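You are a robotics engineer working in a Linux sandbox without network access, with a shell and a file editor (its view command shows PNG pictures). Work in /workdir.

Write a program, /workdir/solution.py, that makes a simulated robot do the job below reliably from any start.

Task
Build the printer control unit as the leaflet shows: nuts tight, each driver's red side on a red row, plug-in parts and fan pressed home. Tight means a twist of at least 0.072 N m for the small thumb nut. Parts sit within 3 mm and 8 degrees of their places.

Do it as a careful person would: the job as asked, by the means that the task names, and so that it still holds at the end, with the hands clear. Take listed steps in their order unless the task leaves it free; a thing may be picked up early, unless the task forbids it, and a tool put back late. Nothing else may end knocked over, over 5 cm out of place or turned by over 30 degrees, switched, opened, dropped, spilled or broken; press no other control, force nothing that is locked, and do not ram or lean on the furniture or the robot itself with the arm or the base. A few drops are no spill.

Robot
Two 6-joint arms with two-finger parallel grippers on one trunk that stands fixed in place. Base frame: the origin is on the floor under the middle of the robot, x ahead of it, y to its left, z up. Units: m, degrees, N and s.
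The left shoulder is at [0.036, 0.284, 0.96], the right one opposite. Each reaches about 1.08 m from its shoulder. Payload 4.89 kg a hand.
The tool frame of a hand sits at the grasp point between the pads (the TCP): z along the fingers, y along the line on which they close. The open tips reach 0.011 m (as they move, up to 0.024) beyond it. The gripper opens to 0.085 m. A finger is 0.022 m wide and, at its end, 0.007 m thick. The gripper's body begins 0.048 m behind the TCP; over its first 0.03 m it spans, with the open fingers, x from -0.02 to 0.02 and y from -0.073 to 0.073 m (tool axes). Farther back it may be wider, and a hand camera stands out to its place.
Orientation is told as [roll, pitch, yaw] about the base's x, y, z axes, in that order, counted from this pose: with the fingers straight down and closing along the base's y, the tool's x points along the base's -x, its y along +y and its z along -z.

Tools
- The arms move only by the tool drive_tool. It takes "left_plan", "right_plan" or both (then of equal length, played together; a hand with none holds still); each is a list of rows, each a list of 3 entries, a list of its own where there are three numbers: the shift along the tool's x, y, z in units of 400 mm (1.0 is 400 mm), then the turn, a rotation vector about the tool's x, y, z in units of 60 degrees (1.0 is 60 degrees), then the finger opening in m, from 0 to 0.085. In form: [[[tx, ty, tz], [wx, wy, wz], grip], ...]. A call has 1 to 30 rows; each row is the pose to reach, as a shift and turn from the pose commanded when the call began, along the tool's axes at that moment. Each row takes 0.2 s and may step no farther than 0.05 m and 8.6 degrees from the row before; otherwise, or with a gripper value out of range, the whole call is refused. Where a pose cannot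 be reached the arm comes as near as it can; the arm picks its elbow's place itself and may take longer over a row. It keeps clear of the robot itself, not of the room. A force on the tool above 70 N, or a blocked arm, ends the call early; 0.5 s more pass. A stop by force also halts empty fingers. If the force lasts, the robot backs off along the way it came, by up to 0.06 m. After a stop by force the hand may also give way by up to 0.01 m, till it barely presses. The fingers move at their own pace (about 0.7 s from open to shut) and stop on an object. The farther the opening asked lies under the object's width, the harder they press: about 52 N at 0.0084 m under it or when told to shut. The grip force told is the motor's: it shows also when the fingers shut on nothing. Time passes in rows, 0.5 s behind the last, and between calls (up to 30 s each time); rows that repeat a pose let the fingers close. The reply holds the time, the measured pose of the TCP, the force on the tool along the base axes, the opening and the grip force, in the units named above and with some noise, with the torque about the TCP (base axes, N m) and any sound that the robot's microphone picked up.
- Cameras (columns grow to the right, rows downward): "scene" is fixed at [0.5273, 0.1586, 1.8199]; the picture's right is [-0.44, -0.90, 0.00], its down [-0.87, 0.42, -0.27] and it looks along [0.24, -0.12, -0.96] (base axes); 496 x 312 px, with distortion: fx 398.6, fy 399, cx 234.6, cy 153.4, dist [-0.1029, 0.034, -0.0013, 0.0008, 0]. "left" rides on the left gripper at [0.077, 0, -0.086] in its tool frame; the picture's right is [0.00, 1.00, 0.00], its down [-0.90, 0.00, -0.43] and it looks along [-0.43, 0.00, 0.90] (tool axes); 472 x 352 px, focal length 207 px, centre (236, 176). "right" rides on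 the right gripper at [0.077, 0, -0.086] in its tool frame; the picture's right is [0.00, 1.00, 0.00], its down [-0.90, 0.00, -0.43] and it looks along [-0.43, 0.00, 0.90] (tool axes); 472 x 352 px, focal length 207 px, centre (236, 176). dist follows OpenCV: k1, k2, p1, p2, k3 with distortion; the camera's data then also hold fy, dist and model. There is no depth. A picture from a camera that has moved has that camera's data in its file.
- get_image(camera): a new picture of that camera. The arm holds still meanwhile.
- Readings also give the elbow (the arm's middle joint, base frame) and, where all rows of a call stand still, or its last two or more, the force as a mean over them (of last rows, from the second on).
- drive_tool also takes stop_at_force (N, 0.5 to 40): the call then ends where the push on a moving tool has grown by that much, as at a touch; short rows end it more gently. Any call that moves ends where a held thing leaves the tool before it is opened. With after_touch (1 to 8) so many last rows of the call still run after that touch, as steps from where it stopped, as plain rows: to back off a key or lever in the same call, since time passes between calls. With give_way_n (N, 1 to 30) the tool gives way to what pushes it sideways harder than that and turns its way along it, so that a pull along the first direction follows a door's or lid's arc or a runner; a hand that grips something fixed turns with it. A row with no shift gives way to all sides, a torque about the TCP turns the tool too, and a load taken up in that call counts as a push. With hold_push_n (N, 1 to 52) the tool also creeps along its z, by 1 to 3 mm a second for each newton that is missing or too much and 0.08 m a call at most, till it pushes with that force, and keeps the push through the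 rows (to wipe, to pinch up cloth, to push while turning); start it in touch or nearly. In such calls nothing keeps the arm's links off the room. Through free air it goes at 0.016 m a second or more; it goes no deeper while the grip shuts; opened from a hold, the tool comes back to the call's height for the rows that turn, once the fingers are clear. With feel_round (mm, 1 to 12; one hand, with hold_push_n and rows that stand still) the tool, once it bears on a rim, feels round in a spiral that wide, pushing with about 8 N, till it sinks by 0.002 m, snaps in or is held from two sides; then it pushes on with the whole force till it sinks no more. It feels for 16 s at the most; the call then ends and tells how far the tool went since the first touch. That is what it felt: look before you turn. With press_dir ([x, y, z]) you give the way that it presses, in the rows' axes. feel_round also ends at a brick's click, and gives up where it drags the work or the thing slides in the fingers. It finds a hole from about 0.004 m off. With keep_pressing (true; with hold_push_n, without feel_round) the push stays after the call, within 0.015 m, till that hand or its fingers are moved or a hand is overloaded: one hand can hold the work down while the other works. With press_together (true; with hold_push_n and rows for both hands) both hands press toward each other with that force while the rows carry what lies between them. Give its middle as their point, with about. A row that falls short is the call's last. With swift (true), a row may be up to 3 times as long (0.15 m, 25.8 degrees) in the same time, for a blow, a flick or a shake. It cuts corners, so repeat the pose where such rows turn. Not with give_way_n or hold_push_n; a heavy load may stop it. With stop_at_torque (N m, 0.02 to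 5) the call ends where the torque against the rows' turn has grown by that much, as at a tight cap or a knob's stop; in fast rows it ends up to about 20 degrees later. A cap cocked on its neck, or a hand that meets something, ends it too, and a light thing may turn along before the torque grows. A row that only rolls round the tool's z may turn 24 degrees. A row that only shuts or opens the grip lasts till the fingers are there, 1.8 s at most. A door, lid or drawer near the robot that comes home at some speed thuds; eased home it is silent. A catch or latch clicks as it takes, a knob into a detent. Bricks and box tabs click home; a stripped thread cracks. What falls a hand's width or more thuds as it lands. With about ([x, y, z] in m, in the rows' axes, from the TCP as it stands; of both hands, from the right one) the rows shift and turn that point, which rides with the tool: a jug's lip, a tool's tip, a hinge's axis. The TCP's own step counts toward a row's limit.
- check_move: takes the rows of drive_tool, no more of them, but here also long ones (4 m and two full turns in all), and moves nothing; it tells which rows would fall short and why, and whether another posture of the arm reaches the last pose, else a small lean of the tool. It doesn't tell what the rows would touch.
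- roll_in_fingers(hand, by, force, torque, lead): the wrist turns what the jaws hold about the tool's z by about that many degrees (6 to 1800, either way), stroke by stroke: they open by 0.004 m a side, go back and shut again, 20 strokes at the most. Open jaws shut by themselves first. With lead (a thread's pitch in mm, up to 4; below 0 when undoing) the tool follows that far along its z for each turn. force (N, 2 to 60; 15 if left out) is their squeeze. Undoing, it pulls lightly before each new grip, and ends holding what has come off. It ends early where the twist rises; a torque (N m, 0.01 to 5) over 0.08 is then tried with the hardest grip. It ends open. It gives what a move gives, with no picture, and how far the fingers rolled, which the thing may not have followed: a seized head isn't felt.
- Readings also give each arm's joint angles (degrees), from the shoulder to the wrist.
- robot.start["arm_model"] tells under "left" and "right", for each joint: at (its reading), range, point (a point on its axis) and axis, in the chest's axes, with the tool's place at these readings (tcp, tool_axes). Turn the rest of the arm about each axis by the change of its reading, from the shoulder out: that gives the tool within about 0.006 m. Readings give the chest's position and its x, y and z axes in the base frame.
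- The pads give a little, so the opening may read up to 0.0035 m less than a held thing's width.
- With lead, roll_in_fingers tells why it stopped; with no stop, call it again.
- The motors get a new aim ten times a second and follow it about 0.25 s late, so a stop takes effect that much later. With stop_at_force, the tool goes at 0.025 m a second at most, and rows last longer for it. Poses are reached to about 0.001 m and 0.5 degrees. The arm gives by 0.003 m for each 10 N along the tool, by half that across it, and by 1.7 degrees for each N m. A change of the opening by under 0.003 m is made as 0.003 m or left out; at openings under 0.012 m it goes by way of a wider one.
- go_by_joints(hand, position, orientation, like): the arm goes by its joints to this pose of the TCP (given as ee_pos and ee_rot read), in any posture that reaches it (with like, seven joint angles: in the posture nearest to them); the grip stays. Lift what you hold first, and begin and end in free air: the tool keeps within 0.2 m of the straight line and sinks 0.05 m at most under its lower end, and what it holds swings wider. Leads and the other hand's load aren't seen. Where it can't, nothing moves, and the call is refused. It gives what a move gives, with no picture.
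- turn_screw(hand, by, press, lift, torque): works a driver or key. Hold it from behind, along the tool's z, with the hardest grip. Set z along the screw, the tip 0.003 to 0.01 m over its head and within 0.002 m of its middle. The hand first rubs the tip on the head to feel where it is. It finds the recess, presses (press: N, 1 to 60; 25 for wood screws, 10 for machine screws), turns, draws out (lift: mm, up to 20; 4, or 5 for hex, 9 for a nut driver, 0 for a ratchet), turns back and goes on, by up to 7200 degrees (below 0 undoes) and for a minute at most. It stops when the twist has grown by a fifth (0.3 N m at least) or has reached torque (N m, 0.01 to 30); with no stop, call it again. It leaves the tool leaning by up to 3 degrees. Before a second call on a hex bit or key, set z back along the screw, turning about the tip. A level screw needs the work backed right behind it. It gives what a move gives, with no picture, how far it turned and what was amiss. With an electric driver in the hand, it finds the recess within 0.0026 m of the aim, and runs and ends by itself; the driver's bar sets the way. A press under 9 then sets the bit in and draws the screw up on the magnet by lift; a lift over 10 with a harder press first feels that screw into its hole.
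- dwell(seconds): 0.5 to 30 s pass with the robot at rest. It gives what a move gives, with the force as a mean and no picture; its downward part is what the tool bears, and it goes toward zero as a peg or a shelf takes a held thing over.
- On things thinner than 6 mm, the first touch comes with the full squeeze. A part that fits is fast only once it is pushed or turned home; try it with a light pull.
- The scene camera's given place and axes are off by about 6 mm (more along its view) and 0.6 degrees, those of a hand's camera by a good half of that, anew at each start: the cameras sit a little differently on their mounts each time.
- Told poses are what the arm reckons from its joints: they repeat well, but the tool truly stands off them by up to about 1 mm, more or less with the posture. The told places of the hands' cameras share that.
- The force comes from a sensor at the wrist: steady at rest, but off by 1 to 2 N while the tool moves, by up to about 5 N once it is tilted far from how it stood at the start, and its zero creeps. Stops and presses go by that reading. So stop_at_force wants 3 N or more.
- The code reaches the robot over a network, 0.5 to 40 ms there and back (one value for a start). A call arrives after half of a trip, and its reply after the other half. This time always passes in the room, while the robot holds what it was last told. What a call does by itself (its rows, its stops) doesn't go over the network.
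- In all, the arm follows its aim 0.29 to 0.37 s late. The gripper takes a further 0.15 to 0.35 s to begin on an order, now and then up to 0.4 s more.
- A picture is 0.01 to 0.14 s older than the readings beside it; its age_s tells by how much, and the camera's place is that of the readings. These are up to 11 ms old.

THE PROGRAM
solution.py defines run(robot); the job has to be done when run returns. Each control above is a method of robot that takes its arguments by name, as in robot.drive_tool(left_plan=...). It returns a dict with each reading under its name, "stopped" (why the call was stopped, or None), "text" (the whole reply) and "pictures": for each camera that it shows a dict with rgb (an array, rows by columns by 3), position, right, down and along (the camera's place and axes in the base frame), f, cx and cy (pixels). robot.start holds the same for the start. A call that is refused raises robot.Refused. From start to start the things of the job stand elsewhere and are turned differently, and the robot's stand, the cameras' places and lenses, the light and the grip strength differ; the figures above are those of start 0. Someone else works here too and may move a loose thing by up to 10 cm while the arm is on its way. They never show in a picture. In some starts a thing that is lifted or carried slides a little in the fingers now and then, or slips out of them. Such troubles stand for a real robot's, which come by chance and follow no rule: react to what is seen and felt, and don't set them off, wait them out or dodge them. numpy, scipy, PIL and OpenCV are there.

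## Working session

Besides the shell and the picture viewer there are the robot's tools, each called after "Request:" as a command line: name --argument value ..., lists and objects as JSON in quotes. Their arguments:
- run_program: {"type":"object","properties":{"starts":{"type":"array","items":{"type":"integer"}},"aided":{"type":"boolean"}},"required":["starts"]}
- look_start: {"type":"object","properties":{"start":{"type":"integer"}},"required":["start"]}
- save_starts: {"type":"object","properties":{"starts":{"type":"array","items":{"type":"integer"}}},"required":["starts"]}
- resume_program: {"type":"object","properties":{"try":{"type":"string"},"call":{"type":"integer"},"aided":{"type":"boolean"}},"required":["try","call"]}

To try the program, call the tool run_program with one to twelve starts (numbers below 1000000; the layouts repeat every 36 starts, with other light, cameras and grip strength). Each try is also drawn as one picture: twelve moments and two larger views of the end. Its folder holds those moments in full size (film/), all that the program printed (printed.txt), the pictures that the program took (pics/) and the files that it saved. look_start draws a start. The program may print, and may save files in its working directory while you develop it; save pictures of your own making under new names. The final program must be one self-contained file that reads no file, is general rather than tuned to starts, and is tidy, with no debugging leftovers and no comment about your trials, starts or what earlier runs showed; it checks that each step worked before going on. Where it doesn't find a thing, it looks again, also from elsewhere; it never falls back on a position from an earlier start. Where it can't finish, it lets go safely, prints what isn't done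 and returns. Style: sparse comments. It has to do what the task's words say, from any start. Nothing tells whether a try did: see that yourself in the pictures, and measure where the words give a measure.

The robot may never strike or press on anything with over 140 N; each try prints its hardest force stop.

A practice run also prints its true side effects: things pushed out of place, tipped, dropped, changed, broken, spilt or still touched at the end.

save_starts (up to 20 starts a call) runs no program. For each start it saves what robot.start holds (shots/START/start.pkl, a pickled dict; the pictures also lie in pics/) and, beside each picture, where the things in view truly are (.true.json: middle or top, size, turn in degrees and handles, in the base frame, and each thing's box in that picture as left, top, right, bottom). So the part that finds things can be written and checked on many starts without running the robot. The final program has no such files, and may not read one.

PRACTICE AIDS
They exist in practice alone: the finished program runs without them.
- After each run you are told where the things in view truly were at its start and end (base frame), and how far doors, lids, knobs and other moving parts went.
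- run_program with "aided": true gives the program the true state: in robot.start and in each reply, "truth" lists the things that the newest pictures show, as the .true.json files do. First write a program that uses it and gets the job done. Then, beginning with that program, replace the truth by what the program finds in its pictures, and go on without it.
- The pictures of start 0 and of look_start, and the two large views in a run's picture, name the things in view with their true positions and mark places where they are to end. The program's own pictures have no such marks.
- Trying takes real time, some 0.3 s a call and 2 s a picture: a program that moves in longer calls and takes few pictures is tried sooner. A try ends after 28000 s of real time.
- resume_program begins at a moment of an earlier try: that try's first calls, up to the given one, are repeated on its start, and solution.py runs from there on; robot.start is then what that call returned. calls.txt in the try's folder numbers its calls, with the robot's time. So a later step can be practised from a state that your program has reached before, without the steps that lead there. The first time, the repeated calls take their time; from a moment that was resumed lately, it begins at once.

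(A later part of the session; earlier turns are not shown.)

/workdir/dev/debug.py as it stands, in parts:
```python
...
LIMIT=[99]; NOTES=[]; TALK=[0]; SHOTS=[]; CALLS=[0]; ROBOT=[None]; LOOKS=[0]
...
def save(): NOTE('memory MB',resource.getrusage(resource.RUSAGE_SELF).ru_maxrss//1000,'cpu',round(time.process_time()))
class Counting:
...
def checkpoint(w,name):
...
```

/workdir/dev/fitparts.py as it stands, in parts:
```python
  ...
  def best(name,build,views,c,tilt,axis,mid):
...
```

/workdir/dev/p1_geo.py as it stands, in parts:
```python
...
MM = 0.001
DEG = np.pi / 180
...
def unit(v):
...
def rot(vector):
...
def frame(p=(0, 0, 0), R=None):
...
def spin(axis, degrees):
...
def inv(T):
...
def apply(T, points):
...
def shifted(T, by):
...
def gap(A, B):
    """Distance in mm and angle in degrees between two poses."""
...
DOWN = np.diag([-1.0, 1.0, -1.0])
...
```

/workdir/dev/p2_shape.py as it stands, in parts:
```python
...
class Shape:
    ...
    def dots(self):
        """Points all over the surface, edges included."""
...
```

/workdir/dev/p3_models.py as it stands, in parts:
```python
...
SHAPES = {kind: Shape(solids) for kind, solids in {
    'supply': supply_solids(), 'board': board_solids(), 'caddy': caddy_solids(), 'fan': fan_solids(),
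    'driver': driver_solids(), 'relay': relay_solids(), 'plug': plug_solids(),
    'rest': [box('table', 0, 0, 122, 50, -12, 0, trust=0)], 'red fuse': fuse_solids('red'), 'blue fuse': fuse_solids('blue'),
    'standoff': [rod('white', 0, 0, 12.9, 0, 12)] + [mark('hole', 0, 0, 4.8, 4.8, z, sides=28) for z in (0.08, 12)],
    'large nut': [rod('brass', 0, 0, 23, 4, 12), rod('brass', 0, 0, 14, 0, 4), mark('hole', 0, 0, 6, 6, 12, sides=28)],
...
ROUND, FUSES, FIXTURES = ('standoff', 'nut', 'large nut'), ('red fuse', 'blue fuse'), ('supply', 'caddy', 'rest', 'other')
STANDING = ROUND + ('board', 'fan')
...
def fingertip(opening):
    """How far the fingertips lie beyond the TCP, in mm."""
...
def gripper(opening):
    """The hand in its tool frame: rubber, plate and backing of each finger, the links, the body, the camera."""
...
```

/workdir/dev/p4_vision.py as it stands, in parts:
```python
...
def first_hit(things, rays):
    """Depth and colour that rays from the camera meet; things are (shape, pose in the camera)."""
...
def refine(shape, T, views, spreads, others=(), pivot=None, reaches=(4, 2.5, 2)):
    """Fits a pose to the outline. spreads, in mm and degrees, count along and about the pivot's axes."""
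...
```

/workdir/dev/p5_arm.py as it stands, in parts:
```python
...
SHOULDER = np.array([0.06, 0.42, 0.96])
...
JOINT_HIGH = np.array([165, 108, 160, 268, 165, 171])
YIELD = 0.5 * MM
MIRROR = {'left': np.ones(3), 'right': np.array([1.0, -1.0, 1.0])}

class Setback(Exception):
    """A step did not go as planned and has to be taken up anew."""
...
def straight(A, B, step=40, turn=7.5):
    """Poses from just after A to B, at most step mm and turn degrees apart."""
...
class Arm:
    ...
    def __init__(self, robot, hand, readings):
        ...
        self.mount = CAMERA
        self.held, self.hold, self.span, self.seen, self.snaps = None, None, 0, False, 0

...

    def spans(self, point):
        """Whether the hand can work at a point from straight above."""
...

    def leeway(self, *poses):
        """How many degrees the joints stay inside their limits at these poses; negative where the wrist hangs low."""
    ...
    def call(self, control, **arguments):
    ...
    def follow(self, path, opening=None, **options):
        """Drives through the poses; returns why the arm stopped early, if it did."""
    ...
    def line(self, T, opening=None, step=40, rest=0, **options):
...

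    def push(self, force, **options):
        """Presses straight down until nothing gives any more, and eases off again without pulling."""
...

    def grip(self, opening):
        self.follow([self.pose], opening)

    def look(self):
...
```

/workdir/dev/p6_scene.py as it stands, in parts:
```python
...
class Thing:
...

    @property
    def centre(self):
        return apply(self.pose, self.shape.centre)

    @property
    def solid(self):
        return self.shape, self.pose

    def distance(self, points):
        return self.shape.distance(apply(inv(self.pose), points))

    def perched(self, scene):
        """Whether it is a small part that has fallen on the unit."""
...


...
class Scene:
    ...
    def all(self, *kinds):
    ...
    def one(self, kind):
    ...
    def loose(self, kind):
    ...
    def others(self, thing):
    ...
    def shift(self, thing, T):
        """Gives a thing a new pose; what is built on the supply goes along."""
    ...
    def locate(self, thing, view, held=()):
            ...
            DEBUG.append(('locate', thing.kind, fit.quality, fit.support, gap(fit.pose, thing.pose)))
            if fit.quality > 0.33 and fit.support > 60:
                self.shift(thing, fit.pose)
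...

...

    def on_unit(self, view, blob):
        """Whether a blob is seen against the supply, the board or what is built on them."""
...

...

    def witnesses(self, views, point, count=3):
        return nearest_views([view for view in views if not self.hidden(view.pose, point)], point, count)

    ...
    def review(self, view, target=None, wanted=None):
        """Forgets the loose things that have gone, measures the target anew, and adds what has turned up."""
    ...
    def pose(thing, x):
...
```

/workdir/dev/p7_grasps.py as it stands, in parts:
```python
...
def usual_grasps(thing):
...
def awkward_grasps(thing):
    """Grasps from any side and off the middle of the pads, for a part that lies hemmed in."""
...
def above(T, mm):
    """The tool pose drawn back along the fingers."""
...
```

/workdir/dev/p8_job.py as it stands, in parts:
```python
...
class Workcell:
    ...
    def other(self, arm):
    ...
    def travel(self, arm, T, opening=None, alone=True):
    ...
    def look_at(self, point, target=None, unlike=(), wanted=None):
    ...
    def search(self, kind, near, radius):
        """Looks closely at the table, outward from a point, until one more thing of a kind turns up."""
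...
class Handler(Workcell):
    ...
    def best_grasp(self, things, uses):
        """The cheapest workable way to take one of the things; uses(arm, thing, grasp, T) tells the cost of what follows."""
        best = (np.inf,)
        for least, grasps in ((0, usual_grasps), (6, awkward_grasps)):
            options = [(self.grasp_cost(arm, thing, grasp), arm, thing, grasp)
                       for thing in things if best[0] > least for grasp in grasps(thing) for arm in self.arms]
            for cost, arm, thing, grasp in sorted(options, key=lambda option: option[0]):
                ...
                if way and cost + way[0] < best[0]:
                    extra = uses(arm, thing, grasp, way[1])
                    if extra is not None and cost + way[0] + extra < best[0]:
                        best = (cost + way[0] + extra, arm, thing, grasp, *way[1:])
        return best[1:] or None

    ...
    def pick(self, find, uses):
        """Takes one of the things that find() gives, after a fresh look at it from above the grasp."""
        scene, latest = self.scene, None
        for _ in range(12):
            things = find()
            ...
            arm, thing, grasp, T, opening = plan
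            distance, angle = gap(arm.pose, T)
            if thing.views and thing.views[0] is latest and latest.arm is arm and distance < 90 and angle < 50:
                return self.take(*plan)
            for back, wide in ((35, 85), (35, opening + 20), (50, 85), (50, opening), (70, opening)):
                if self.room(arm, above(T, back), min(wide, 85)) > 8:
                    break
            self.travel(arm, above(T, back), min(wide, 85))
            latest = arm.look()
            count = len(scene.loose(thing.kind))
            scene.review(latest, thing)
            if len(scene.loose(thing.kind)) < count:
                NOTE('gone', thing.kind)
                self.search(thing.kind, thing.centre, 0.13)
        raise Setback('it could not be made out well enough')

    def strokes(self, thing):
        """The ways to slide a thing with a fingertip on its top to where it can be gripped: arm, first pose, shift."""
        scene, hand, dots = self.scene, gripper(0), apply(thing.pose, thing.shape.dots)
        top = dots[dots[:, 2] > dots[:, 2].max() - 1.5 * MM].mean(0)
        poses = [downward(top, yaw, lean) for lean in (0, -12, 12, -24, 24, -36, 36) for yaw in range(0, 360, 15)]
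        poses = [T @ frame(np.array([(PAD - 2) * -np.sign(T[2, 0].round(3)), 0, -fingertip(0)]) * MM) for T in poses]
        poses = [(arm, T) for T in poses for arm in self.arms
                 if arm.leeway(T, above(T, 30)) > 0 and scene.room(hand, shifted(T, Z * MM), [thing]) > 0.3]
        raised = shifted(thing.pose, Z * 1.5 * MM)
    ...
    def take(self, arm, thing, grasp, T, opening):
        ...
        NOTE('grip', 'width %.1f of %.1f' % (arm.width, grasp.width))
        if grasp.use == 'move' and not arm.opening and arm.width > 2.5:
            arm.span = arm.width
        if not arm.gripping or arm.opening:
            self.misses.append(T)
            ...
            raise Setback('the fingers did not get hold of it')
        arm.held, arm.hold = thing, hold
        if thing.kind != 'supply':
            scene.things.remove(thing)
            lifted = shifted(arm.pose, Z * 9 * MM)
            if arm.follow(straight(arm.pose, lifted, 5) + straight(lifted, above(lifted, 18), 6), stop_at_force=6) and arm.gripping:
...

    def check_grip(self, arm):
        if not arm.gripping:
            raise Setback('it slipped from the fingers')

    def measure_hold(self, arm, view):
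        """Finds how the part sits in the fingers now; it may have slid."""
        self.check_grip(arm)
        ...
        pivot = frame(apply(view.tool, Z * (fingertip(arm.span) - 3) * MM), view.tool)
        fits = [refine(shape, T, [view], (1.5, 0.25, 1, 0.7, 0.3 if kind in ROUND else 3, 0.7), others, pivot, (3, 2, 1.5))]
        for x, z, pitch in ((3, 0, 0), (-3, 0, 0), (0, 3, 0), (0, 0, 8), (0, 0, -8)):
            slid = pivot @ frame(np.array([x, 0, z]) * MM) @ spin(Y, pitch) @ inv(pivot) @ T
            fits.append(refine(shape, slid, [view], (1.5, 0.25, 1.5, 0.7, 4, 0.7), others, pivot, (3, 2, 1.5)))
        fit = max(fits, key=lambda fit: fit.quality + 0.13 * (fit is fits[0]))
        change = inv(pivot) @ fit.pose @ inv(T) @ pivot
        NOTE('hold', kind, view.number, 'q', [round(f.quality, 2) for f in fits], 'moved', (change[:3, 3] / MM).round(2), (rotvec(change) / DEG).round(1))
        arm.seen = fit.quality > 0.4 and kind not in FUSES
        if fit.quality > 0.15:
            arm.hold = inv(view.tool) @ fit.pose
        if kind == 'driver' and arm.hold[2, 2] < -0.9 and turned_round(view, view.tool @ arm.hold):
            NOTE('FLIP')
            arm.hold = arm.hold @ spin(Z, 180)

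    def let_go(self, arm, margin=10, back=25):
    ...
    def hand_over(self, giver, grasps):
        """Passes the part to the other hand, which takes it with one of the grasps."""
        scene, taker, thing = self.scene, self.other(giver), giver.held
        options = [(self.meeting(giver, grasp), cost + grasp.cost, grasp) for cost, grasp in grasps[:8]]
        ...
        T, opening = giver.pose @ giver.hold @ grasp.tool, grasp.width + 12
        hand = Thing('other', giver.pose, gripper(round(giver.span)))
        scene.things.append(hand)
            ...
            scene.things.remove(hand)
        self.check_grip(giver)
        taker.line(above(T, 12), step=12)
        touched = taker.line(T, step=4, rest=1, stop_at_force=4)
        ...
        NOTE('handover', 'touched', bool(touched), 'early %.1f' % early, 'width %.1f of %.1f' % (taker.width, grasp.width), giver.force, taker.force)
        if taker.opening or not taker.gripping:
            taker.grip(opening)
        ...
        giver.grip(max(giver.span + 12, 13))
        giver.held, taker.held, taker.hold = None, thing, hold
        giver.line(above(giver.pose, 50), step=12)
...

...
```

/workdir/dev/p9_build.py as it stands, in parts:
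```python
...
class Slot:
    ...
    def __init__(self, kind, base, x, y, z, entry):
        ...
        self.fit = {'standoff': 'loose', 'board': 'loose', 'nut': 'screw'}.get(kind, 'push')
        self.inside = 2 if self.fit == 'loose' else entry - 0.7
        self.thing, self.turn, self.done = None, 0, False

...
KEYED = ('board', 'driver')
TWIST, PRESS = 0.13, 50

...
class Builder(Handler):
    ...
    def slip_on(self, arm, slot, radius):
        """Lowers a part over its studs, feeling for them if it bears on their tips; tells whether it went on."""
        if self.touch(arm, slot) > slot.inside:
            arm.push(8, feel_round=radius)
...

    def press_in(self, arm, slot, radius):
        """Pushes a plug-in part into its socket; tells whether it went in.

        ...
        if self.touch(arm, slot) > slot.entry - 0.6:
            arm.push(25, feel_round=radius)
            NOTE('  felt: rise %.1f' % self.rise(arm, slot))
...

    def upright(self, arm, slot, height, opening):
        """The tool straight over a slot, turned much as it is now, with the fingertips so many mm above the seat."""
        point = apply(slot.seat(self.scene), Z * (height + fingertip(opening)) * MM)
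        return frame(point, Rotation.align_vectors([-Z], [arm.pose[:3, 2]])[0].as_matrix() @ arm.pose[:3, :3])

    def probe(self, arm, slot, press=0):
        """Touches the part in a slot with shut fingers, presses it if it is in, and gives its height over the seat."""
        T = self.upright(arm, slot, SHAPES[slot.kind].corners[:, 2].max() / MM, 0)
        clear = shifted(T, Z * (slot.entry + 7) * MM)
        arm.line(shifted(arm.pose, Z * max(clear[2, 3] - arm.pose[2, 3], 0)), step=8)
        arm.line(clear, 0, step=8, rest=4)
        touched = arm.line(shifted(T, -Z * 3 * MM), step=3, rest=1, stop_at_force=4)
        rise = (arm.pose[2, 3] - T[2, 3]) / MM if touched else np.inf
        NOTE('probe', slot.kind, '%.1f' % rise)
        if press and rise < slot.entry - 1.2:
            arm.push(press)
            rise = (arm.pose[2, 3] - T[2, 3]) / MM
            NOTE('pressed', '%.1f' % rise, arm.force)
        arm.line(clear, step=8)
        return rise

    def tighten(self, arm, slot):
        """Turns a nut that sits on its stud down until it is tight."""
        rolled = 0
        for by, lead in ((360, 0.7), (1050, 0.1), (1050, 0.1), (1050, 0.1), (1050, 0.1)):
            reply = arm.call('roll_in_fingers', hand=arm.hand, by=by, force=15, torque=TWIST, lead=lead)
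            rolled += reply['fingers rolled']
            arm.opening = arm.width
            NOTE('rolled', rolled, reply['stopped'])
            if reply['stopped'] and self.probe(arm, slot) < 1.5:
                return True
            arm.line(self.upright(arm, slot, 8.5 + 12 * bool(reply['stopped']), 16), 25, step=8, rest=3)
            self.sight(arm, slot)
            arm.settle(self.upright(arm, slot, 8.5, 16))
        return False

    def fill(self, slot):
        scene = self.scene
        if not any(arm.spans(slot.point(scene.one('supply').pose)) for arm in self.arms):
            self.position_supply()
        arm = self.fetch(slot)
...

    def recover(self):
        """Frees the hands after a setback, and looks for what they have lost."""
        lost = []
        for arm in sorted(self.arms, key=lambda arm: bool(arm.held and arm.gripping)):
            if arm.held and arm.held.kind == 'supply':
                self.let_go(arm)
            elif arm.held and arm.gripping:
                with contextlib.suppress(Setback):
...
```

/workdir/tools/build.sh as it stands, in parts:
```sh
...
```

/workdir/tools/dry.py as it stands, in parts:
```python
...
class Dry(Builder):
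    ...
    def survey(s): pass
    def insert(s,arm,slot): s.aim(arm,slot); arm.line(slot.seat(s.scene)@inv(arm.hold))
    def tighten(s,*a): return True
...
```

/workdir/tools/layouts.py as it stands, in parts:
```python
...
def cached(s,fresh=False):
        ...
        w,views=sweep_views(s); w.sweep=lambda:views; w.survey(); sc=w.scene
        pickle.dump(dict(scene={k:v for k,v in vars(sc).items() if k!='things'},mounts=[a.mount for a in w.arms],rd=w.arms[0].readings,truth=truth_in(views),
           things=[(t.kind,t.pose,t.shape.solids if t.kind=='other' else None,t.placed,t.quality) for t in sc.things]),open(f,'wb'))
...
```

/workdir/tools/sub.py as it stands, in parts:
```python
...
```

```bash
cd /workdir && python3 - <<'E'
exec(open('tools/sub.py').read())
# arm
sub('p5','YIELD = 0.5 * MM\n','YIELD, SWAY = 0.5 * MM, 0.17 * MM  # how far the arm gives per newton, along the tool and across it\n')
sub('p5','self.held, self.hold, self.span, self.seen, self.snaps = None, None, 0, False, 0','self.held, self.hold, self.span, self.seen, self.shaken, self.snaps = None, None, 0, False, False, 0')
between('p5','    @property\n    def gripping','    def spans','''    @property
    def gripping(self):
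        return self.opening == 0 and self.width > 0.8

    @property
    def fitting(self):
        """Whether the fingers stand as far apart as the faces that they were to close on."""
        return self.gripping and self.span - 3.8 < self.width < self.span + 2.5

''')
between('p5','    def push(','    def grip(','''    def ease_off(self, aside=np.zeros(3)):
        """Takes the push off the tool without pulling."""
        for share in (1, 0, 0):
            if self.force[2] > 6:
                self.line(shifted(self.pose, Z * (self.force[2] - 1) * YIELD - aside * share), step=8)

    def feel(self, force, radius):
        self.follow([self.pose] * 3, hold_push_n=force, press_dir=(-self.pose[2, :3]).tolist(), feel_round=radius)
        self.ease_off()

    def press(self, forces):
        """Presses down, harder each time, until it snaps. The arm bends sideways under load, which is made up for."""
        snaps, aside = self.snaps, np.zeros(3)
        for force in forces:
            if self.snaps == snaps:
                step = self.force * (1, 1, 0) * SWAY
                aside = aside + step
                if force > 52:
                    self.line(shifted(self.pose, step - Z * (force - self.force[2]) * 0.4 * MM), step=2, rest=3)
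                else:
                    self.follow([shifted(self.pose, step)] * 8, hold_push_n=force, press_dir=(-self.pose[2, :3]).tolist())
                NOTE('   press', force, self.force, self.snaps - snaps, round(self.pose[2, 3] / MM, 1))
        self.ease_off(aside)

    def caught(self):
        """Whether the held part resists a small move to either side, as it does on a stud or in a socket."""
        forces = []
        for step in (1.4, -2.8, 1.4):
            self.line(self.pose @ frame(Y * step * MM), rest=1)
            forces.append(self.force @ self.pose[:3, 1])
        NOTE('   caught', np.round(forces, 1))
        return forces[1] - forces[0] > 4.5

''')
# scene
sub('p6','''            if fit.quality > 0.33 and fit.support > 60:''','''            if fit.quality > 0.33 and fit.support > 60 or T is thing.pose and fit.quality > 0.5 and fit.support > 25:''')
sub('p6','''    def witnesses(self''','''    def exposure(self, camera, thing):
        """The share of a thing that no other thing hides from a camera."""
        to = apply(inv(camera) @ thing.pose, thing.shape.dots[::len(thing.shape.dots) // 40])
        depths = first_hit([(shape, inv(camera) @ T) for shape, T in self.others(thing)], unit(to))[0]
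        return np.mean(depths > np.linalg.norm(to, axis=1) - 10 * MM)

    def witnesses(self''')
# handler
sub('p8','''        scene, latest = self.scene, None
        for _ in range(12):''','''        scene, looks, vanished = self.scene, [], []
        for _ in range(12):''')
between('p8','''            distance, angle = gap(arm.pose, T)
            if thing.views and''','''        raise Setback('it could not be made out''','''            for back, wide in ((35, 85), (35, opening + 20), (50, 85), (50, opening), (70, opening)):
                if self.room(arm, above(T, back), min(wide, 85)) > 8:
                    break
            blind = (thing.failures >= 2 or any(np.linalg.norm(thing.centre - point) < 12 * MM for point in vanished)
                     or scene.exposure(above(T, back) @ arm.mount, thing) < 0.5)
            distance, angle = gap(arm.pose, T)
            if looks and thing.views[:1] == looks[-1:] and (blind or looks[-1].arm is arm and distance < 90 and angle < 50):
                return self.take(*plan)
            count = len(scene.loose(thing.kind))
            if blind:
                looks.append(self.look_at(thing.centre, thing, looks))
            else:
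                self.travel(arm, above(T, back), min(wide, 85))
                looks.append(arm.look())
                scene.review(looks[-1], thing)
            if len(scene.loose(thing.kind)) < count:
                NOTE('gone', thing.kind)
                vanished.append(thing.centre)
                self.search(thing.kind, thing.centre, 0.13)
''')
sub('p8','''        if grasp.use == 'move' and not arm.opening and arm.width > 2.5:
            arm.span = arm.width
        if not arm.gripping or arm.opening:''','''        if grasp.use == 'move' and arm.gripping and 2.5 < arm.width < grasp.width + 6:
            arm.span = arm.width
        if not arm.fitting:''')
sub('p8','arm.held, arm.hold = thing, hold\n        if thing.kind','arm.held, arm.hold, arm.shaken = thing, hold, False\n        if thing.kind')
sub('p8','''            raise Setback('it slipped from the fingers')
''','''            raise Setback('it slipped from the fingers')
        if not arm.fitting:
            arm.span, arm.shaken = arm.width, True
''')
between('p8','''        fits = [refine(shape, T, [view], (1.5, 0.25, 1, 0.7''','''        change = inv(pivot)''','''        fits = [refine(shape, T, [view], (1.5, 0.25, 1, 0.7, 0.3 if kind in ROUND else 3, 0.7), others, pivot, (3, 2, 1.5))]
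        slides, spreads = [(3, 0, 0), (-3, 0, 0), (0, 3, 0), (0, 0, 8), (0, 0, -8)], (1.5, 0.25, 1.5, 0.7, 4, 0.7)
        if arm.shaken or fits[0].quality < 0.2:
            slides = itertools.product((-4, 0, 4), (-3, 0, 3, 6, 9), (-8, 0, 8))
            spreads = (2, 2, 2, 3, 4, 3) if arm.shaken else spreads
        for x, z, pitch in slides:
            slid = pivot @ frame(np.array([x, 0, z]) * MM) @ spin(Y, pitch) @ inv(pivot) @ T
            fits.append(refine(shape, slid, [view], spreads, others, pivot, (3, 2, 1.5)))
        fit = max(fits, key=lambda fit: fit.quality + 0.13 * (fit is fits[0]))
''')
sub('p8','''[round(f.quality, 2) for f in fits]''','''round(fits[0].quality, 2), round(fit.quality, 2), len(fits)''')
sub('p8','''        if fit.quality > 0.15:
            arm.hold = inv(view.tool) @ fit.pose
''','''        if fit.quality > 0.15:
            arm.hold = inv(view.tool) @ fit.pose
        if arm.shaken and fit.quality < 0.4:
            raise Setback('it has turned in the fingers')
        arm.shaken = False
''')
sub('p8','if taker.opening or not taker.gripping:','if not taker.fitting:')
sub('p8','giver.held, taker.held, taker.hold = None, thing, hold','giver.held, taker.held, taker.hold, taker.shaken = None, thing, hold, False')
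# builder
sub('p9','''        self.inside = 2 if self.fit == 'loose' else entry - 0.7
        self.thing, self.turn, self.done = None, 0, False''','''        self.thing, self.arm, self.turn, self.done = None, None, 0, False''')
sub('p9','TWIST, PRESS = 0.13, 50','TWIST = 0.13')
sub('p9','''        best = (np.inf,)
        for cost, k, T in sorted(options, key=lambda option: option[0]):
            if cost < best[0]:
                room = min(self.scene.room(gripper(round(width + margin)), above(T, margin / 4)) for margin in (0, 5))''',
'''        best, strays = (np.inf,), [thing for thing in self.scene.loose(slot.kind) if thing.perched(self.scene)] * (not arm.held)
        for cost, k, T in sorted(options, key=lambda option: option[0]):
            if cost < best[0]:
                room = min(self.scene.room(gripper(round(width + margin)), above(T, margin / 4), strays) for margin in (0, 5))''')
between('p9','''        if self.touch(arm, slot) > slot.inside:''','''    def press_in''','''        def on():
            return self.rise(arm, slot) < 2 if slot.fit == 'loose' else self.rise(arm, slot) < slot.entry + 2 and arm.caught()

        self.touch(arm, slot)
        if not on():
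            arm.feel(8, radius)
            NOTE('  felt: rise %.1f' % self.rise(arm, slot))
            self.check_grip(arm)
            return on()
        return True

''')
between('p9','''            arm.push(25, feel_round=radius)''','''    def insert''','''            arm.feel(25, radius)
            NOTE('  felt: rise %.1f' % self.rise(arm, slot))
        if arm.snaps == snaps and self.rise(arm, slot) < slot.entry - 0.6:
            arm.press((25, 50, 52))
            NOTE('  pushed: rise %.1f' % self.rise(arm, slot), arm.force)
        self.check_grip(arm)
        if arm.snaps > snaps or self.rise(arm, slot) < slot.entry + 0.5 and arm.caught():
            return True
        arm.hold = inv(arm.pose) @ shifted(arm.pose @ arm.hold, Z * (slot.entry - self.rise(arm, slot)) * MM)
        return False

''')
between('p9','''    def upright(''','''    def recover''','''    def upright(self, arm, slot, height, opening):
        """The tool straight over a slot, turned much as it is now, with the fingertips so many mm above the seat."""
        point = apply(slot.seat(self.scene), Z * (height + fingertip(opening)) * MM)
        return frame(point, Rotation.align_vectors([-Z], [arm.pose[:3, 2]])[0].as_matrix() @ arm.pose[:3, :3])

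    def probe(self, arm, slot):
        """Touches the part in a slot with shut fingers, presses a plug-in part home, and gives its height over the seat."""
        T = self.upright(arm, slot, SHAPES[slot.kind].corners[:, 2].max() / MM, 0)
        clear = shifted(T, Z * (slot.entry + 7) * MM)
        arm.line(shifted(arm.pose, Z * max(clear[2, 3] - arm.pose[2, 3], 0)), step=8)
        arm.line(clear, 0, step=8, rest=4)
        touched = arm.line(shifted(T, -Z * 3 * MM), step=3, rest=1, stop_at_force=4)
        rise = (arm.pose[2, 3] - T[2, 3]) / MM if touched else np.inf
        NOTE('probe', slot.kind, '%.1f' % rise)
        if slot.fit == 'push' and rise < slot.entry + 1.5:
            arm.press((25, 50) if rise < 2 else (25, 50, 52, 62))
            rise = (arm.pose[2, 3] - T[2, 3]) / MM
            NOTE('pressed', '%.1f' % rise, arm.force)
        arm.line(clear, step=8)
        return rise

    def roll(self, arm, slot, by, lead):
        """Rolls the nut in a slot between the fingers, which find its middle, and moves the unit's known place along."""
        reply = arm.call('roll_in_fingers', hand=arm.hand, by=by, force=15, torque=TWIST * (1 if by > 0 else 3), lead=lead)
        arm.opening = arm.width
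        supply, off = self.scene.one('supply'), (arm.pose[:3, 3] - slot.seat(self.scene)[:3, 3]) * (1, 1, 0)
        self.scene.shift(supply, shifted(supply.pose, off))
        NOTE('rolled', reply['fingers rolled'], reply['stopped'], (off / MM).round(1))
        return reply['stopped']

    def tighten(self, arm, slot):
        """Turns a nut that sits on its stud down until it is tight; takes it off again if it binds on the way."""
        for by, lead in ((360, 0.7), (1050, 0.1), (1050, 0.1), (1050, 0.1), (1050, 0.1)):
            stopped = self.roll(arm, slot, by, lead)
            if stopped and self.probe(arm, slot) < 2.2:
                return True
            if stopped:
                arm.line(self.upright(arm, slot, 20, 16), 25, step=8, rest=3)
            arm.line(self.upright(arm, slot, 8.5, 16), 25, step=4, rest=1, stop_at_force=6)
        if stopped:
            self.roll(arm, slot, -1800, -0.7)
            arm.grip(0)
            arm.line(shifted(arm.pose, Z * 15 * MM), step=3, stop_at_force=6)
            arm.held, arm.hold, arm.span = slot.thing, inv(self.upright(arm, slot, 5, 16)) @ slot.seat(self.scene), 15.6
        return False

    def fill(self, slot):
        scene = self.scene
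        if slot.thing:
            self.travel(slot.arm, self.upright(slot.arm, slot, slot.thing.shape.corners[:, 2].max() / MM + 15, 0), 25)
            self.sight(slot.arm, slot)
            if slot.fit == 'screw':
                slot.arm.line(self.upright(slot.arm, slot, 8.5, 16), step=4, rest=1, stop_at_force=6)
        else:
            if not any(arm.spans(slot.point(scene.one('supply').pose)) for arm in self.arms):
                self.position_supply()
            slot.arm = self.fetch(slot)
            slot.snaps = slot.arm.snaps
            self.insert(slot.arm, slot)
            slot.thing = self.let_go(slot.arm, 6, 0 if slot.fit == 'screw' else 12)
            slot.thing.pose, slot.thing.placed = slot.seat(scene), True
        arm = slot.arm
        if slot.fit == 'screw':
            slot.done = self.tighten(arm, slot)
        else:
            slot.done = slot.fit == 'loose' or self.probe(arm, slot) < (2.5 if arm.snaps > slot.snaps else 1)
        if not slot.done:
            thing, slot.thing = slot.thing, None
            thing.placed = False
            scene.things.remove(thing)
            if not arm.held:
                self.search(slot.kind, thing.centre, 0.1)
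            raise Setback('it is not home')

''')
sub('p9','self.thing, self.arm, self.turn, self.done = None, None, 0, False','self.thing, self.arm, self.turn, self.snaps, self.done = None, None, 0, 0, False')
sub('p9','''        lost = []
        for arm in sorted(''','''        lost = []
        for arm in self.arms:
            if arm.held:
                arm.grip(0)
        for arm in sorted(''')
sub('debug',"if k!='things'},mounts","if k not in('things','recent')},mounts")
E
tools/build.sh debug g5 && cat > /tmp/a4.py <<'E'
exec(open('/workdir/tools/replay.py').read())
def NOTE(*a): print(*a)
w=world('020_start1','3')
for p in looks('020_start1'):
    if p['call']==119:
        v=view_of(p); w.scene.things=v.things; a=v.arm; a.span=56; a.opening=0; t0=time.time()
        w.measure_hold(a,v); print(time.time()-t0,(a.pose@a.hold)[:3,3],truth_of(v)[:2]); a.held.pose=v.tool@a.hold; grid([whole(v,2)],1)
E
python3 /tmp/a4.py
```

```text
2270 solution.py
hold board 119 q 0.33 0.68 46 moved [-0.18  0.12  6.58] [ 1.9  0.4 -0.6]
0.6201155185699463 [ 0.8278 -0.015   0.7885] [{'name': 'power supply', 'centre': [0.826, -0.016, 0.758], 'size': [0.215, 0.115, 0.056], 'yaw': -98.0, 'tilt': 0, 'foot_top_z': [0.73, 0.786]}, {'name': 'printer mainboard', 'centre': [0.827, -0.015, 0.793], 'size': [0.18, 0.056, 0.01], 'yaw': -98.0, 'tilt': 1, 'foot_top_z': [0.787, 0.799]}]
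```

```bash
cd /workdir && sed -n 108,142p dev/p3_models.py; cat dev/p1_geo.py | sed -n 1,79p
```

```text
    'orange': ('fan',), 'blue': ('driver', 'blue fuse'), 'green': ('plug',), 'red': ('red fuse', 'driver'),
    'warm': ('relay', 'nut', 'large nut', 'driver'), 'bright': ('standoff',)}
RESTS = {  # the directions in a thing that can point up when it lies still, the likeliest first
    'supply': [Z], 'board': [Z], 'fan': [X, Y, Z, -Z], 'relay': [Y, X, -Z, Z], 'plug': [X, Y, -Z, Z],
    'driver': [unit(side - Z / 4) for side in (X, -X, Y, -Y)] + [unit(side + Z / 6) for side in (X, -X)] + [Z, -Z],
    'red fuse': [unit(X + Z / 20), Z], 'blue fuse': [unit(X + Z / 20), Z],
    'standoff': [Z, X], 'nut': [Z, -Z, X], 'large nut': [Z]}
ROUND, FUSES, FIXTURES = ('standoff', 'nut', 'large nut'), ('red fuse', 'blue fuse'), ('supply', 'caddy', 'rest', 'other')
STANDING = ROUND + ('board', 'fan')

CAMERA = frame([0.077, 0, -0.0863], axes(unit(np.array([-0.903, 0, -0.43])), unit(np.array([-0.43, 0, 0.903]))))


def fingertip(opening):
    """How far the fingertips lie beyond the TCP, in mm."""
    return np.sqrt(57.15 ** 2 - (opening / 2 - 6) ** 2) - 32.85


@functools.lru_cache(maxsize=200)
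def gripper(opening):
    """The hand in its tool frame: rubber, plate and backing of each finger, the links, the body, the camera."""
    g, tip, solids = opening / 2, fingertip(opening) - 0.4, []
    reach = np.linspace(g + 30, 63 + g / 4, 3)
    for j in BOTH:
        solids += [box('black', 0, j * (g + 0.65), 22, 1.3, tip - 37.5, tip),
                   box('steel', 0, j * (g + 3.9), 22, 5.2, tip - 37.5, tip),
                   box('black', 0, j * (g + 9.65), 15, 6.3, tip - 37.5, tip - 6.8, trust=0.4),
                   box('black', 0, j * (g + 9), 28, 20, tip - 48, tip - 37.5, trust=0)]
        inner = np.linspace(g - 1, min(g, 14) + 5, 3)
        solids += [box('black', 0, j * (a + b) / 2, 39, b - a, tip - 62 - 19 * k, tip - 42 - 19 * k, trust=0)
                   for k, (a, b) in enumerate(zip(inner, reach))]
    return Shape(solids + [box('black', 0, 0, 44, 72, -80, -48, trust=0), box('black', 0, 0, 44, 130, -100, -75, trust=0),
                           rod('black', 0, 0, 84, -290, -80, trust=0), box('black', 66, 0, 56, 32, -125, -91, trust=0)])


"""Builds the printer control unit: standoffs, mainboard, nuts, drivers, fuses, relay, plugs, fan."""
import contextlib
import functools
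import itertools

import cv2
import numpy as np
from scipy.spatial.transform import Rotation

MM = 0.001
DEG = np.pi / 180
X, Y, Z = np.eye(3)
HANDS = ('left', 'right')
OTHER = {'left': 'right', 'right': 'left'}


# ---------------------------------------------------------------- geometry

def unit(v):
    return v / np.maximum(np.linalg.norm(v, axis=-1, keepdims=True), 1e-12)


def rot(vector):
    return cv2.Rodrigues(np.array(vector, float))[0]


def rotvec(R):
    return Rotation.from_matrix(R[:3, :3]).as_rotvec()


def frame(p=(0, 0, 0), R=None):
    T = np.eye(4)
    T[:3, 3] = p
    if R is not None:
        T[:3, :3] = R[:3, :3]
    return T


def spin(axis, degrees):
    return frame(R=rot(axis * degrees * DEG))


def inv(T):
    return np.linalg.inv(T)


def apply(T, points):
    return np.asarray(points) @ T[:3, :3].T + T[:3, 3]


def shifted(T, by):
    return frame(by) @ T


def nudged(T, step):
    """T shifted by step[:3] and turned about its own origin by step[3:], in the outer axes."""
    return frame(T[:3, 3] + step[:3], rot(step[3:6]) @ T[:3, :3])


def axes(y, z):
    return np.stack([np.cross(y, z), y, z], 1)


def gap(A, B):
    """Distance in mm and angle in degrees between two poses."""
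    return np.linalg.norm(A[:3, 3] - B[:3, 3]) / MM, np.linalg.norm(rotvec(inv(A) @ B)) / DEG


def heading(T):
    return np.arctan2(T[1, 0], T[0, 0]) / DEG


DOWN = np.diag([-1.0, 1.0, -1.0])


def downward(p, yaw=0.0, pitch=0.0):
    return frame(p, rot(Z * yaw * DEG) @ rot(Y * pitch * DEG) @ DOWN)
```

```bash
cd /workdir && python3 - <<'E'
exec(open('tools/sub.py').read())
between('p8','''            lifted = shifted(arm.pose, Z * 9 * MM)''','''    def check_grip''','''            helper = scene.lodged(thing) and self.hold_caddy(arm)
            lifted = shifted(arm.pose, Z * 9 * MM)
            stuck = arm.follow(straight(arm.pose, lifted, 5) + straight(lifted, above(lifted, 18), 6), stop_at_force=30 if helper else 6)
            NOTE('lifted', stuck, arm.force, arm.width) if helper else 0
            if helper:
                helper.ease_off()
                helper.line(shifted(above(helper.pose, 50), Z * 20 * MM), step=12)
            if stuck and arm.gripping:
                self.misses.append(T)
                self.let_go(arm)
                raise Setback('it is stuck')
            self.check_grip(arm)
        return arm, grasp

    def braces(self, helper, busy):
        """Poses in which a hand's fingertips bear on the caddy, the nearest to the busy hand first."""
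        scene, hand = self.scene, gripper(0)
        points = apply(scene.one('caddy').pose, np.array(list(itertools.product(range(-78, 79, 12), range(-30, 31, 15), [12]))) * MM)
        for point in sorted(points, key=lambda point: np.linalg.norm(point - busy.pose[:3, 3])):
            outward = unit((point - SHOULDER * MIRROR[helper.hand]) * (1, 1, 0))
            for lean, swing, yaw in itertools.product((30, 45), (0, -30, 30), range(0, 360, 30)):
                R = rot(np.cross(rot(Z * swing * DEG) @ outward, Z) * lean * DEG) @ rot(Z * yaw * DEG) @ DOWN
                T = above(frame(point + Z * 12 * MM, R), fingertip(0))
                if (np.linalg.norm(above(T, 240)[:3, 3] - above(busy.pose, 240)[:3, 3]) > 0.2 and helper.leeway(T, above(T, 50)) > 2
                        and min(busy.distance(apply(shifted(T, Z * z), hand.dots[::5])).min() for z in (-0.02, 0.02)) > 12 * MM
                        and scene.room(hand, shifted(T, -Z * 15 * MM), scene.all('caddy')) > 3):
                    yield T

    def hold_caddy(self, arm):
        """Has the other hand hold the caddy down while this one pulls a part out of it; gives that hand, or None."""
        helper, busy = self.other(arm), Thing('other', arm.pose, gripper(round(arm.span)))
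        T = next(self.braces(helper, busy), None)
        NOTE('brace', T)
        if T is None:
            return None
        self.reach_in(helper, above(T, 45), 0)
        helper.line(T, step=12)
        helper.line(shifted(T, -Z * 22 * MM), step=4, stop_at_force=4)
        helper.follow([helper.pose] * 6, hold_push_n=25, press_dir=(-helper.pose[2, :3]).tolist(), keep_pressing=True)
        return helper

    def reach_in(self, arm, T, opening):
        """Brings a hand close to the other one, which stays where it is."""
        busy = self.other(arm)
        self.scene.things.append(Thing('other', busy.pose, gripper(round(busy.span))))
        try:
            self.travel(arm, T, opening, alone=False)
        finally:
            self.scene.things.pop()

''')
between('p8','''        hand = Thing('other', giver.pose''','''        self.check_grip(giver)
        taker.line''','''        self.reach_in(taker, above(T, 45), opening)
''')
sub('p8','scene, taker, thing = self.scene, self.other(giver), giver.held','taker, thing = self.other(giver), giver.held')
sub('p6','''    def on_unit(self''','''    def lodged(self, thing):
        """Whether a plug-in part stands upright in the caddy, where it may sit tight."""
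        return thing.kind not in STANDING and thing.pose[2, 2] > 0.9 and any(
            caddy.distance(thing.pose[:3, 3] - Z * 8 * MM) < 2 * MM for caddy in self.all('caddy'))

    def on_unit(self''')
E
cat > dev/g7.py <<'E'
LIMIT[0]=4
def main(w):
    w.attempt(w.survey); checkpoint(w,'placed')
    sc=w.scene
    def go():
        arm,grasp=w.pick(lambda:sc.loose(KIND),lambda a,t,g,T:0); w.put_down(arm,w.arms)
    KIND='red fuse'
    if not any(sc.lodged(t) for t in sc.loose(KIND)) and w.best_grasp(sc.loose(KIND),lambda *a:0): KIND='blue fuse'
    print(KIND,w.attempt(go,KIND))
    if KIND=='red fuse' and not w.best_grasp(sc.loose('blue fuse'),lambda *a:0): KIND='blue fuse'; print(KIND,w.attempt(go,KIND))
def run(robot):
    w=Builder(Counting(robot)); WORLD.append(w)
    try: main(w)
    except End: pass
    except Exception: traceback.print_exc(limit=-2)
    finally: save()
E
tools/build.sh debug g7; cat > /tmp/a5.py <<'E'
exec(open('/workdir/tools/layouts.py').read())
w=cached(18); t=w.scene.one('red fuse'); print(w.scene.lodged(t))
arm,thing,grasp,T,op=w.best_grasp([t],lambda *a:0); print(arm.hand,grasp.use,T); t0=time.time()
w.scene.things.remove(t)
print(next(w.braces(w.other(arm),Thing('other',T,gripper(5))),None),time.time()-t0)
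E
python3 /tmp/a5.py
```

```text
2313 solution.py
True
left set [[-0.0359  0.9988  0.0344  0.8457]
 [ 0.9937  0.032   0.1076  0.1532]
 [ 0.1064  0.038  -0.9936  0.7769]
 [ 0.      0.      0.      1.    ]]
None 0.30039381980895996
```

```bash
cd /workdir && cat >> /tmp/a5.py <<'E'
import collections
helper=w.other(arm); busy=Thing('other',T,gripper(5)); scene=w.scene; hand=gripper(0); C=collections.Counter()
points = apply(scene.one('caddy').pose, np.array(list(itertools.product(range(-78, 79, 12), range(-30, 31, 15), [12]))) * MM)
for point in points:
    outward = unit((point - SHOULDER * MIRROR[helper.hand]) * (1, 1, 0))
    for lean, swing, yaw in itertools.product((30, 45,55), (0, -30, 30), range(0, 360, 30)):
        R = rot(np.cross(rot(Z * swing * DEG) @ outward, Z) * lean * DEG) @ rot(Z * yaw * DEG) @ DOWN
        S = above(frame(point + Z * 12 * MM, R), fingertip(0))
        a=np.linalg.norm(above(S, 240)[:3, 3] - above(busy.pose, 240)[:3, 3]); b=helper.leeway(S, above(S, 50))
        if b>2: C[lean,swing,round(a,2),min(busy.distance(apply(shifted(S, Z * z), hand.dots[::5])).min() for z in (-0.02, 0.02))>0.012]+=1
print(sorted(C.items()))
E
python3 /tmp/a5.py | tail -1 | sed 's/np.float64//g;s/np.True_/T/g;s/np.False_/F/g' | cut -c1-1500
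```

```text
[((30, -30, 0.08, False), 44), ((30, -30, 0.09, False), 44), ((30, -30, 0.1, False), 22), ((30, -30, 0.11, False), 66), ((30, -30, 0.12, False), 77), ((30, -30, 0.13, False), 33), ((30, -30, 0.14, False), 88), ((30, -30, 0.15, False), 22), ((30, -30, 0.16, False), 22), ((30, 0, 0.06, False), 22), ((30, 0, 0.07, False), 55), ((30, 0, 0.08, False), 77), ((30, 0, 0.09, False), 66), ((30, 0, 0.1, False), 110), ((30, 0, 0.11, False), 121), ((30, 0, 0.12, False), 55), ((30, 0, 0.13, False), 33), ((30, 0, 0.14, False), 11), ((30, 30, 0.05, False), 11), ((30, 30, 0.06, False), 55), ((30, 30, 0.07, False), 55), ((30, 30, 0.08, False), 55), ((30, 30, 0.09, False), 44), ((30, 30, 0.1, False), 55), ((30, 30, 0.11, False), 44), ((30, 30, 0.12, False), 55), ((30, 30, 0.13, False), 44), ((30, 30, 0.14, False), 22)]
```

```bash
cd /workdir && python3 - <<'E'
exec(open('tools/sub.py').read())
sub('p8','''                    extra = uses(arm, thing, grasp, way[1])
''','''                    extra = uses(arm, thing, grasp, way[1])
                    if extra is not None and self.scene.lodged(thing) and self.brace(self.other(arm), way[1]) is None:
                        extra += 10
''')
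between('p8','    def braces(','    def reach_in','''    def brace(self, helper, busy):
        """A pose in which a hand's fingertips bear on the caddy, close to the other hand at the pose busy; or None."""
        scene, hand, busy = self.scene, gripper(0), Thing('other', busy, gripper(20))
        points = apply(scene.one('caddy').pose, np.array(list(itertools.product(range(-78, 79, 26), (-30, 0, 30), [12]))) * MM)
        for point in sorted(points, key=lambda point: np.linalg.norm(point - busy.pose[:3, 3])):
            outward = unit((point - SHOULDER * MIRROR[helper.hand]) * (1, 1, 0))
            for lean, swing, yaw in itertools.product((25, 35), (0, -30, 30, -60, 60), range(0, 360, 45)):
                R = rot(np.cross(rot(Z * swing * DEG) @ outward, Z) * lean * DEG) @ rot(Z * yaw * DEG) @ DOWN
                T = above(frame(point + Z * 12 * MM, R), fingertip(0))
                if (np.linalg.norm(above(T, 240)[:3, 3] - above(busy.pose, 240)[:3, 3]) > 0.22 and helper.leeway(T, above(T, 50)) > 2
                        and min(busy.distance(apply(shifted(T, Z * z), hand.dots[::5])).min() for z in (-0.02, 0.02)) > 10 * MM
                        and scene.room(hand, shifted(T, -Z * 15 * MM), scene.all('caddy')) > 3):
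                    return T
        return None

    def hold_caddy(self, arm):
        """Has the other hand hold the caddy down while this one pulls a part out of it; gives that hand, or None."""
        helper = self.other(arm)
        T = self.brace(helper, arm.pose)
        NOTE('brace', T)
        if T is None:
            return None
        self.reach_in(helper, above(T, 45), 0)
        helper.line(T, step=12)
        helper.line(shifted(T, -Z * 22 * MM), step=4, stop_at_force=4)
        helper.follow([helper.pose] * 6, hold_push_n=25, press_dir=(-helper.pose[2, :3]).tolist(), keep_pressing=True)
        return helper

''')
E
tools/build.sh debug g7; cat > /tmp/a5.py <<'E'
exec(open('/workdir/tools/layouts.py').read())
w=cached(18); t=w.scene.one('red fuse'); print(w.scene.lodged(t)); t0=time.time()
arm,thing,grasp,T,op=w.best_grasp([t],lambda *a:0); print(arm.hand,grasp.use,grasp.width,T,time.time()-t0)
w.scene.things.remove(t)
print(w.brace(w.other(arm),T))
E
python3 /tmp/a5.py
```

```text
2316 solution.py
True
left move 19.2 [[-0.9767 -0.0359 -0.2115  0.8493]
 [-0.0574  0.9937  0.0965  0.1542]
 [ 0.2067  0.1064 -0.9726  0.7688]
 [ 0.      0.      0.      1.    ]] 1.1811985969543457
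[[-0.6042  0.5615  0.5653  0.8227]
 [ 0.7248  0.6821  0.0972  0.2233]
 [-0.331   0.4684 -0.8192  0.7759]
 [ 0.      0.      0.      1.    ]]
```

```bash
cd /workdir && python3 - <<'E'
exec(open('tools/sub.py').read())
sub('p8','''if (np.linalg.norm(above(T, 240)[:3, 3] - above(busy.pose, 240)[:3, 3]) > 0.22 and helper''','''if ((above(T, 240) - above(busy.pose, 240))[1, 3] * MIRROR[helper.hand][1] > 0.18 and helper''')
E
tools/build.sh debug g7; python3 /tmp/a5.py; cat >> /tmp/a5.py <<'E'
for g in usual_grasps(t)+awkward_grasps(t)[::7]:
    for a in w.arms:
        if w.grasp_cost(a,t,g)<99:
            w.scene.things.append(t); way=w.grasp_room(t,g); w.scene.things.remove(t)
            if way and (a.hand=='right' or way[1][1,2]<-0.25): print(a.hand,g.use,round(g.width,1),way[1][:3,2],w.brace(w.other(a),way[1]) is not None)
E
python3 /tmp/a5.py | tail -30
```

```text
2316 solution.py
True
right move 19.2 [[-0.9783 -0.0359  0.204   0.844 ]
 [-0.0132  0.9937  0.1115  0.1539]
 [-0.2067  0.1064 -0.9726  0.7698]
 [ 0.      0.      0.      1.    ]] 1.256899118423462
[[ 0.7307  0.6659  0.1507  0.8926]
 [ 0.6205 -0.5556 -0.5534  0.2129]
 [-0.2847  0.4979 -0.8192  0.7759]
 [ 0.      0.      0.      1.    ]]
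True
right move 19.2 [[-0.9783 -0.0359  0.204   0.844 ]
 [-0.0132  0.9937  0.1115  0.1539]
 [-0.2067  0.1064 -0.9726  0.7698]
 [ 0.      0.      0.      1.    ]] 1.2823066711425781
[[ 0.7307  0.6659  0.1507  0.8926]
 [ 0.6205 -0.5556 -0.5534  0.2129]
 [-0.2847  0.4979 -0.8192  0.7759]
 [ 0.      0.      0.      1.    ]]
left move 5.2 [ 0.0478 -0.4054 -0.9129] True
right move 5.2 [ 0.0217  0.4076 -0.9129] True
left move 5.2 [ 0.0496 -0.5865 -0.8084] True
right move 5.2 [ 0.0119  0.5885 -0.8084] True
left move 5.2 [ 0.0495 -0.7059 -0.7066] True
right move 5.2 [ 0.0042  0.7076 -0.7066] True
right move 5.2 [ 0.0217  0.4076 -0.9129] True
left move 5.2 [ 0.0478 -0.4054 -0.9129] True
right move 5.2 [ 0.0119  0.5885 -0.8084] True
left move 5.2 [ 0.0496 -0.5865 -0.8084] True
right move 5.2 [ 0.0042  0.7076 -0.7066] True
left move 5.2 [ 0.0495 -0.7059 -0.7066] True
right move 19.2 [ 0.204   0.1115 -0.9726] True
right move 19.2 [ 0.403   0.1118 -0.9084] True
right move 19.2 [ 0.5843  0.1073 -0.8044] True
right move 19.2 [ 0.204   0.1115 -0.9726] True
right move 19.2 [ 0.403   0.1118 -0.9084] True
right move 19.2 [ 0.5843  0.1073 -0.8044] True
```

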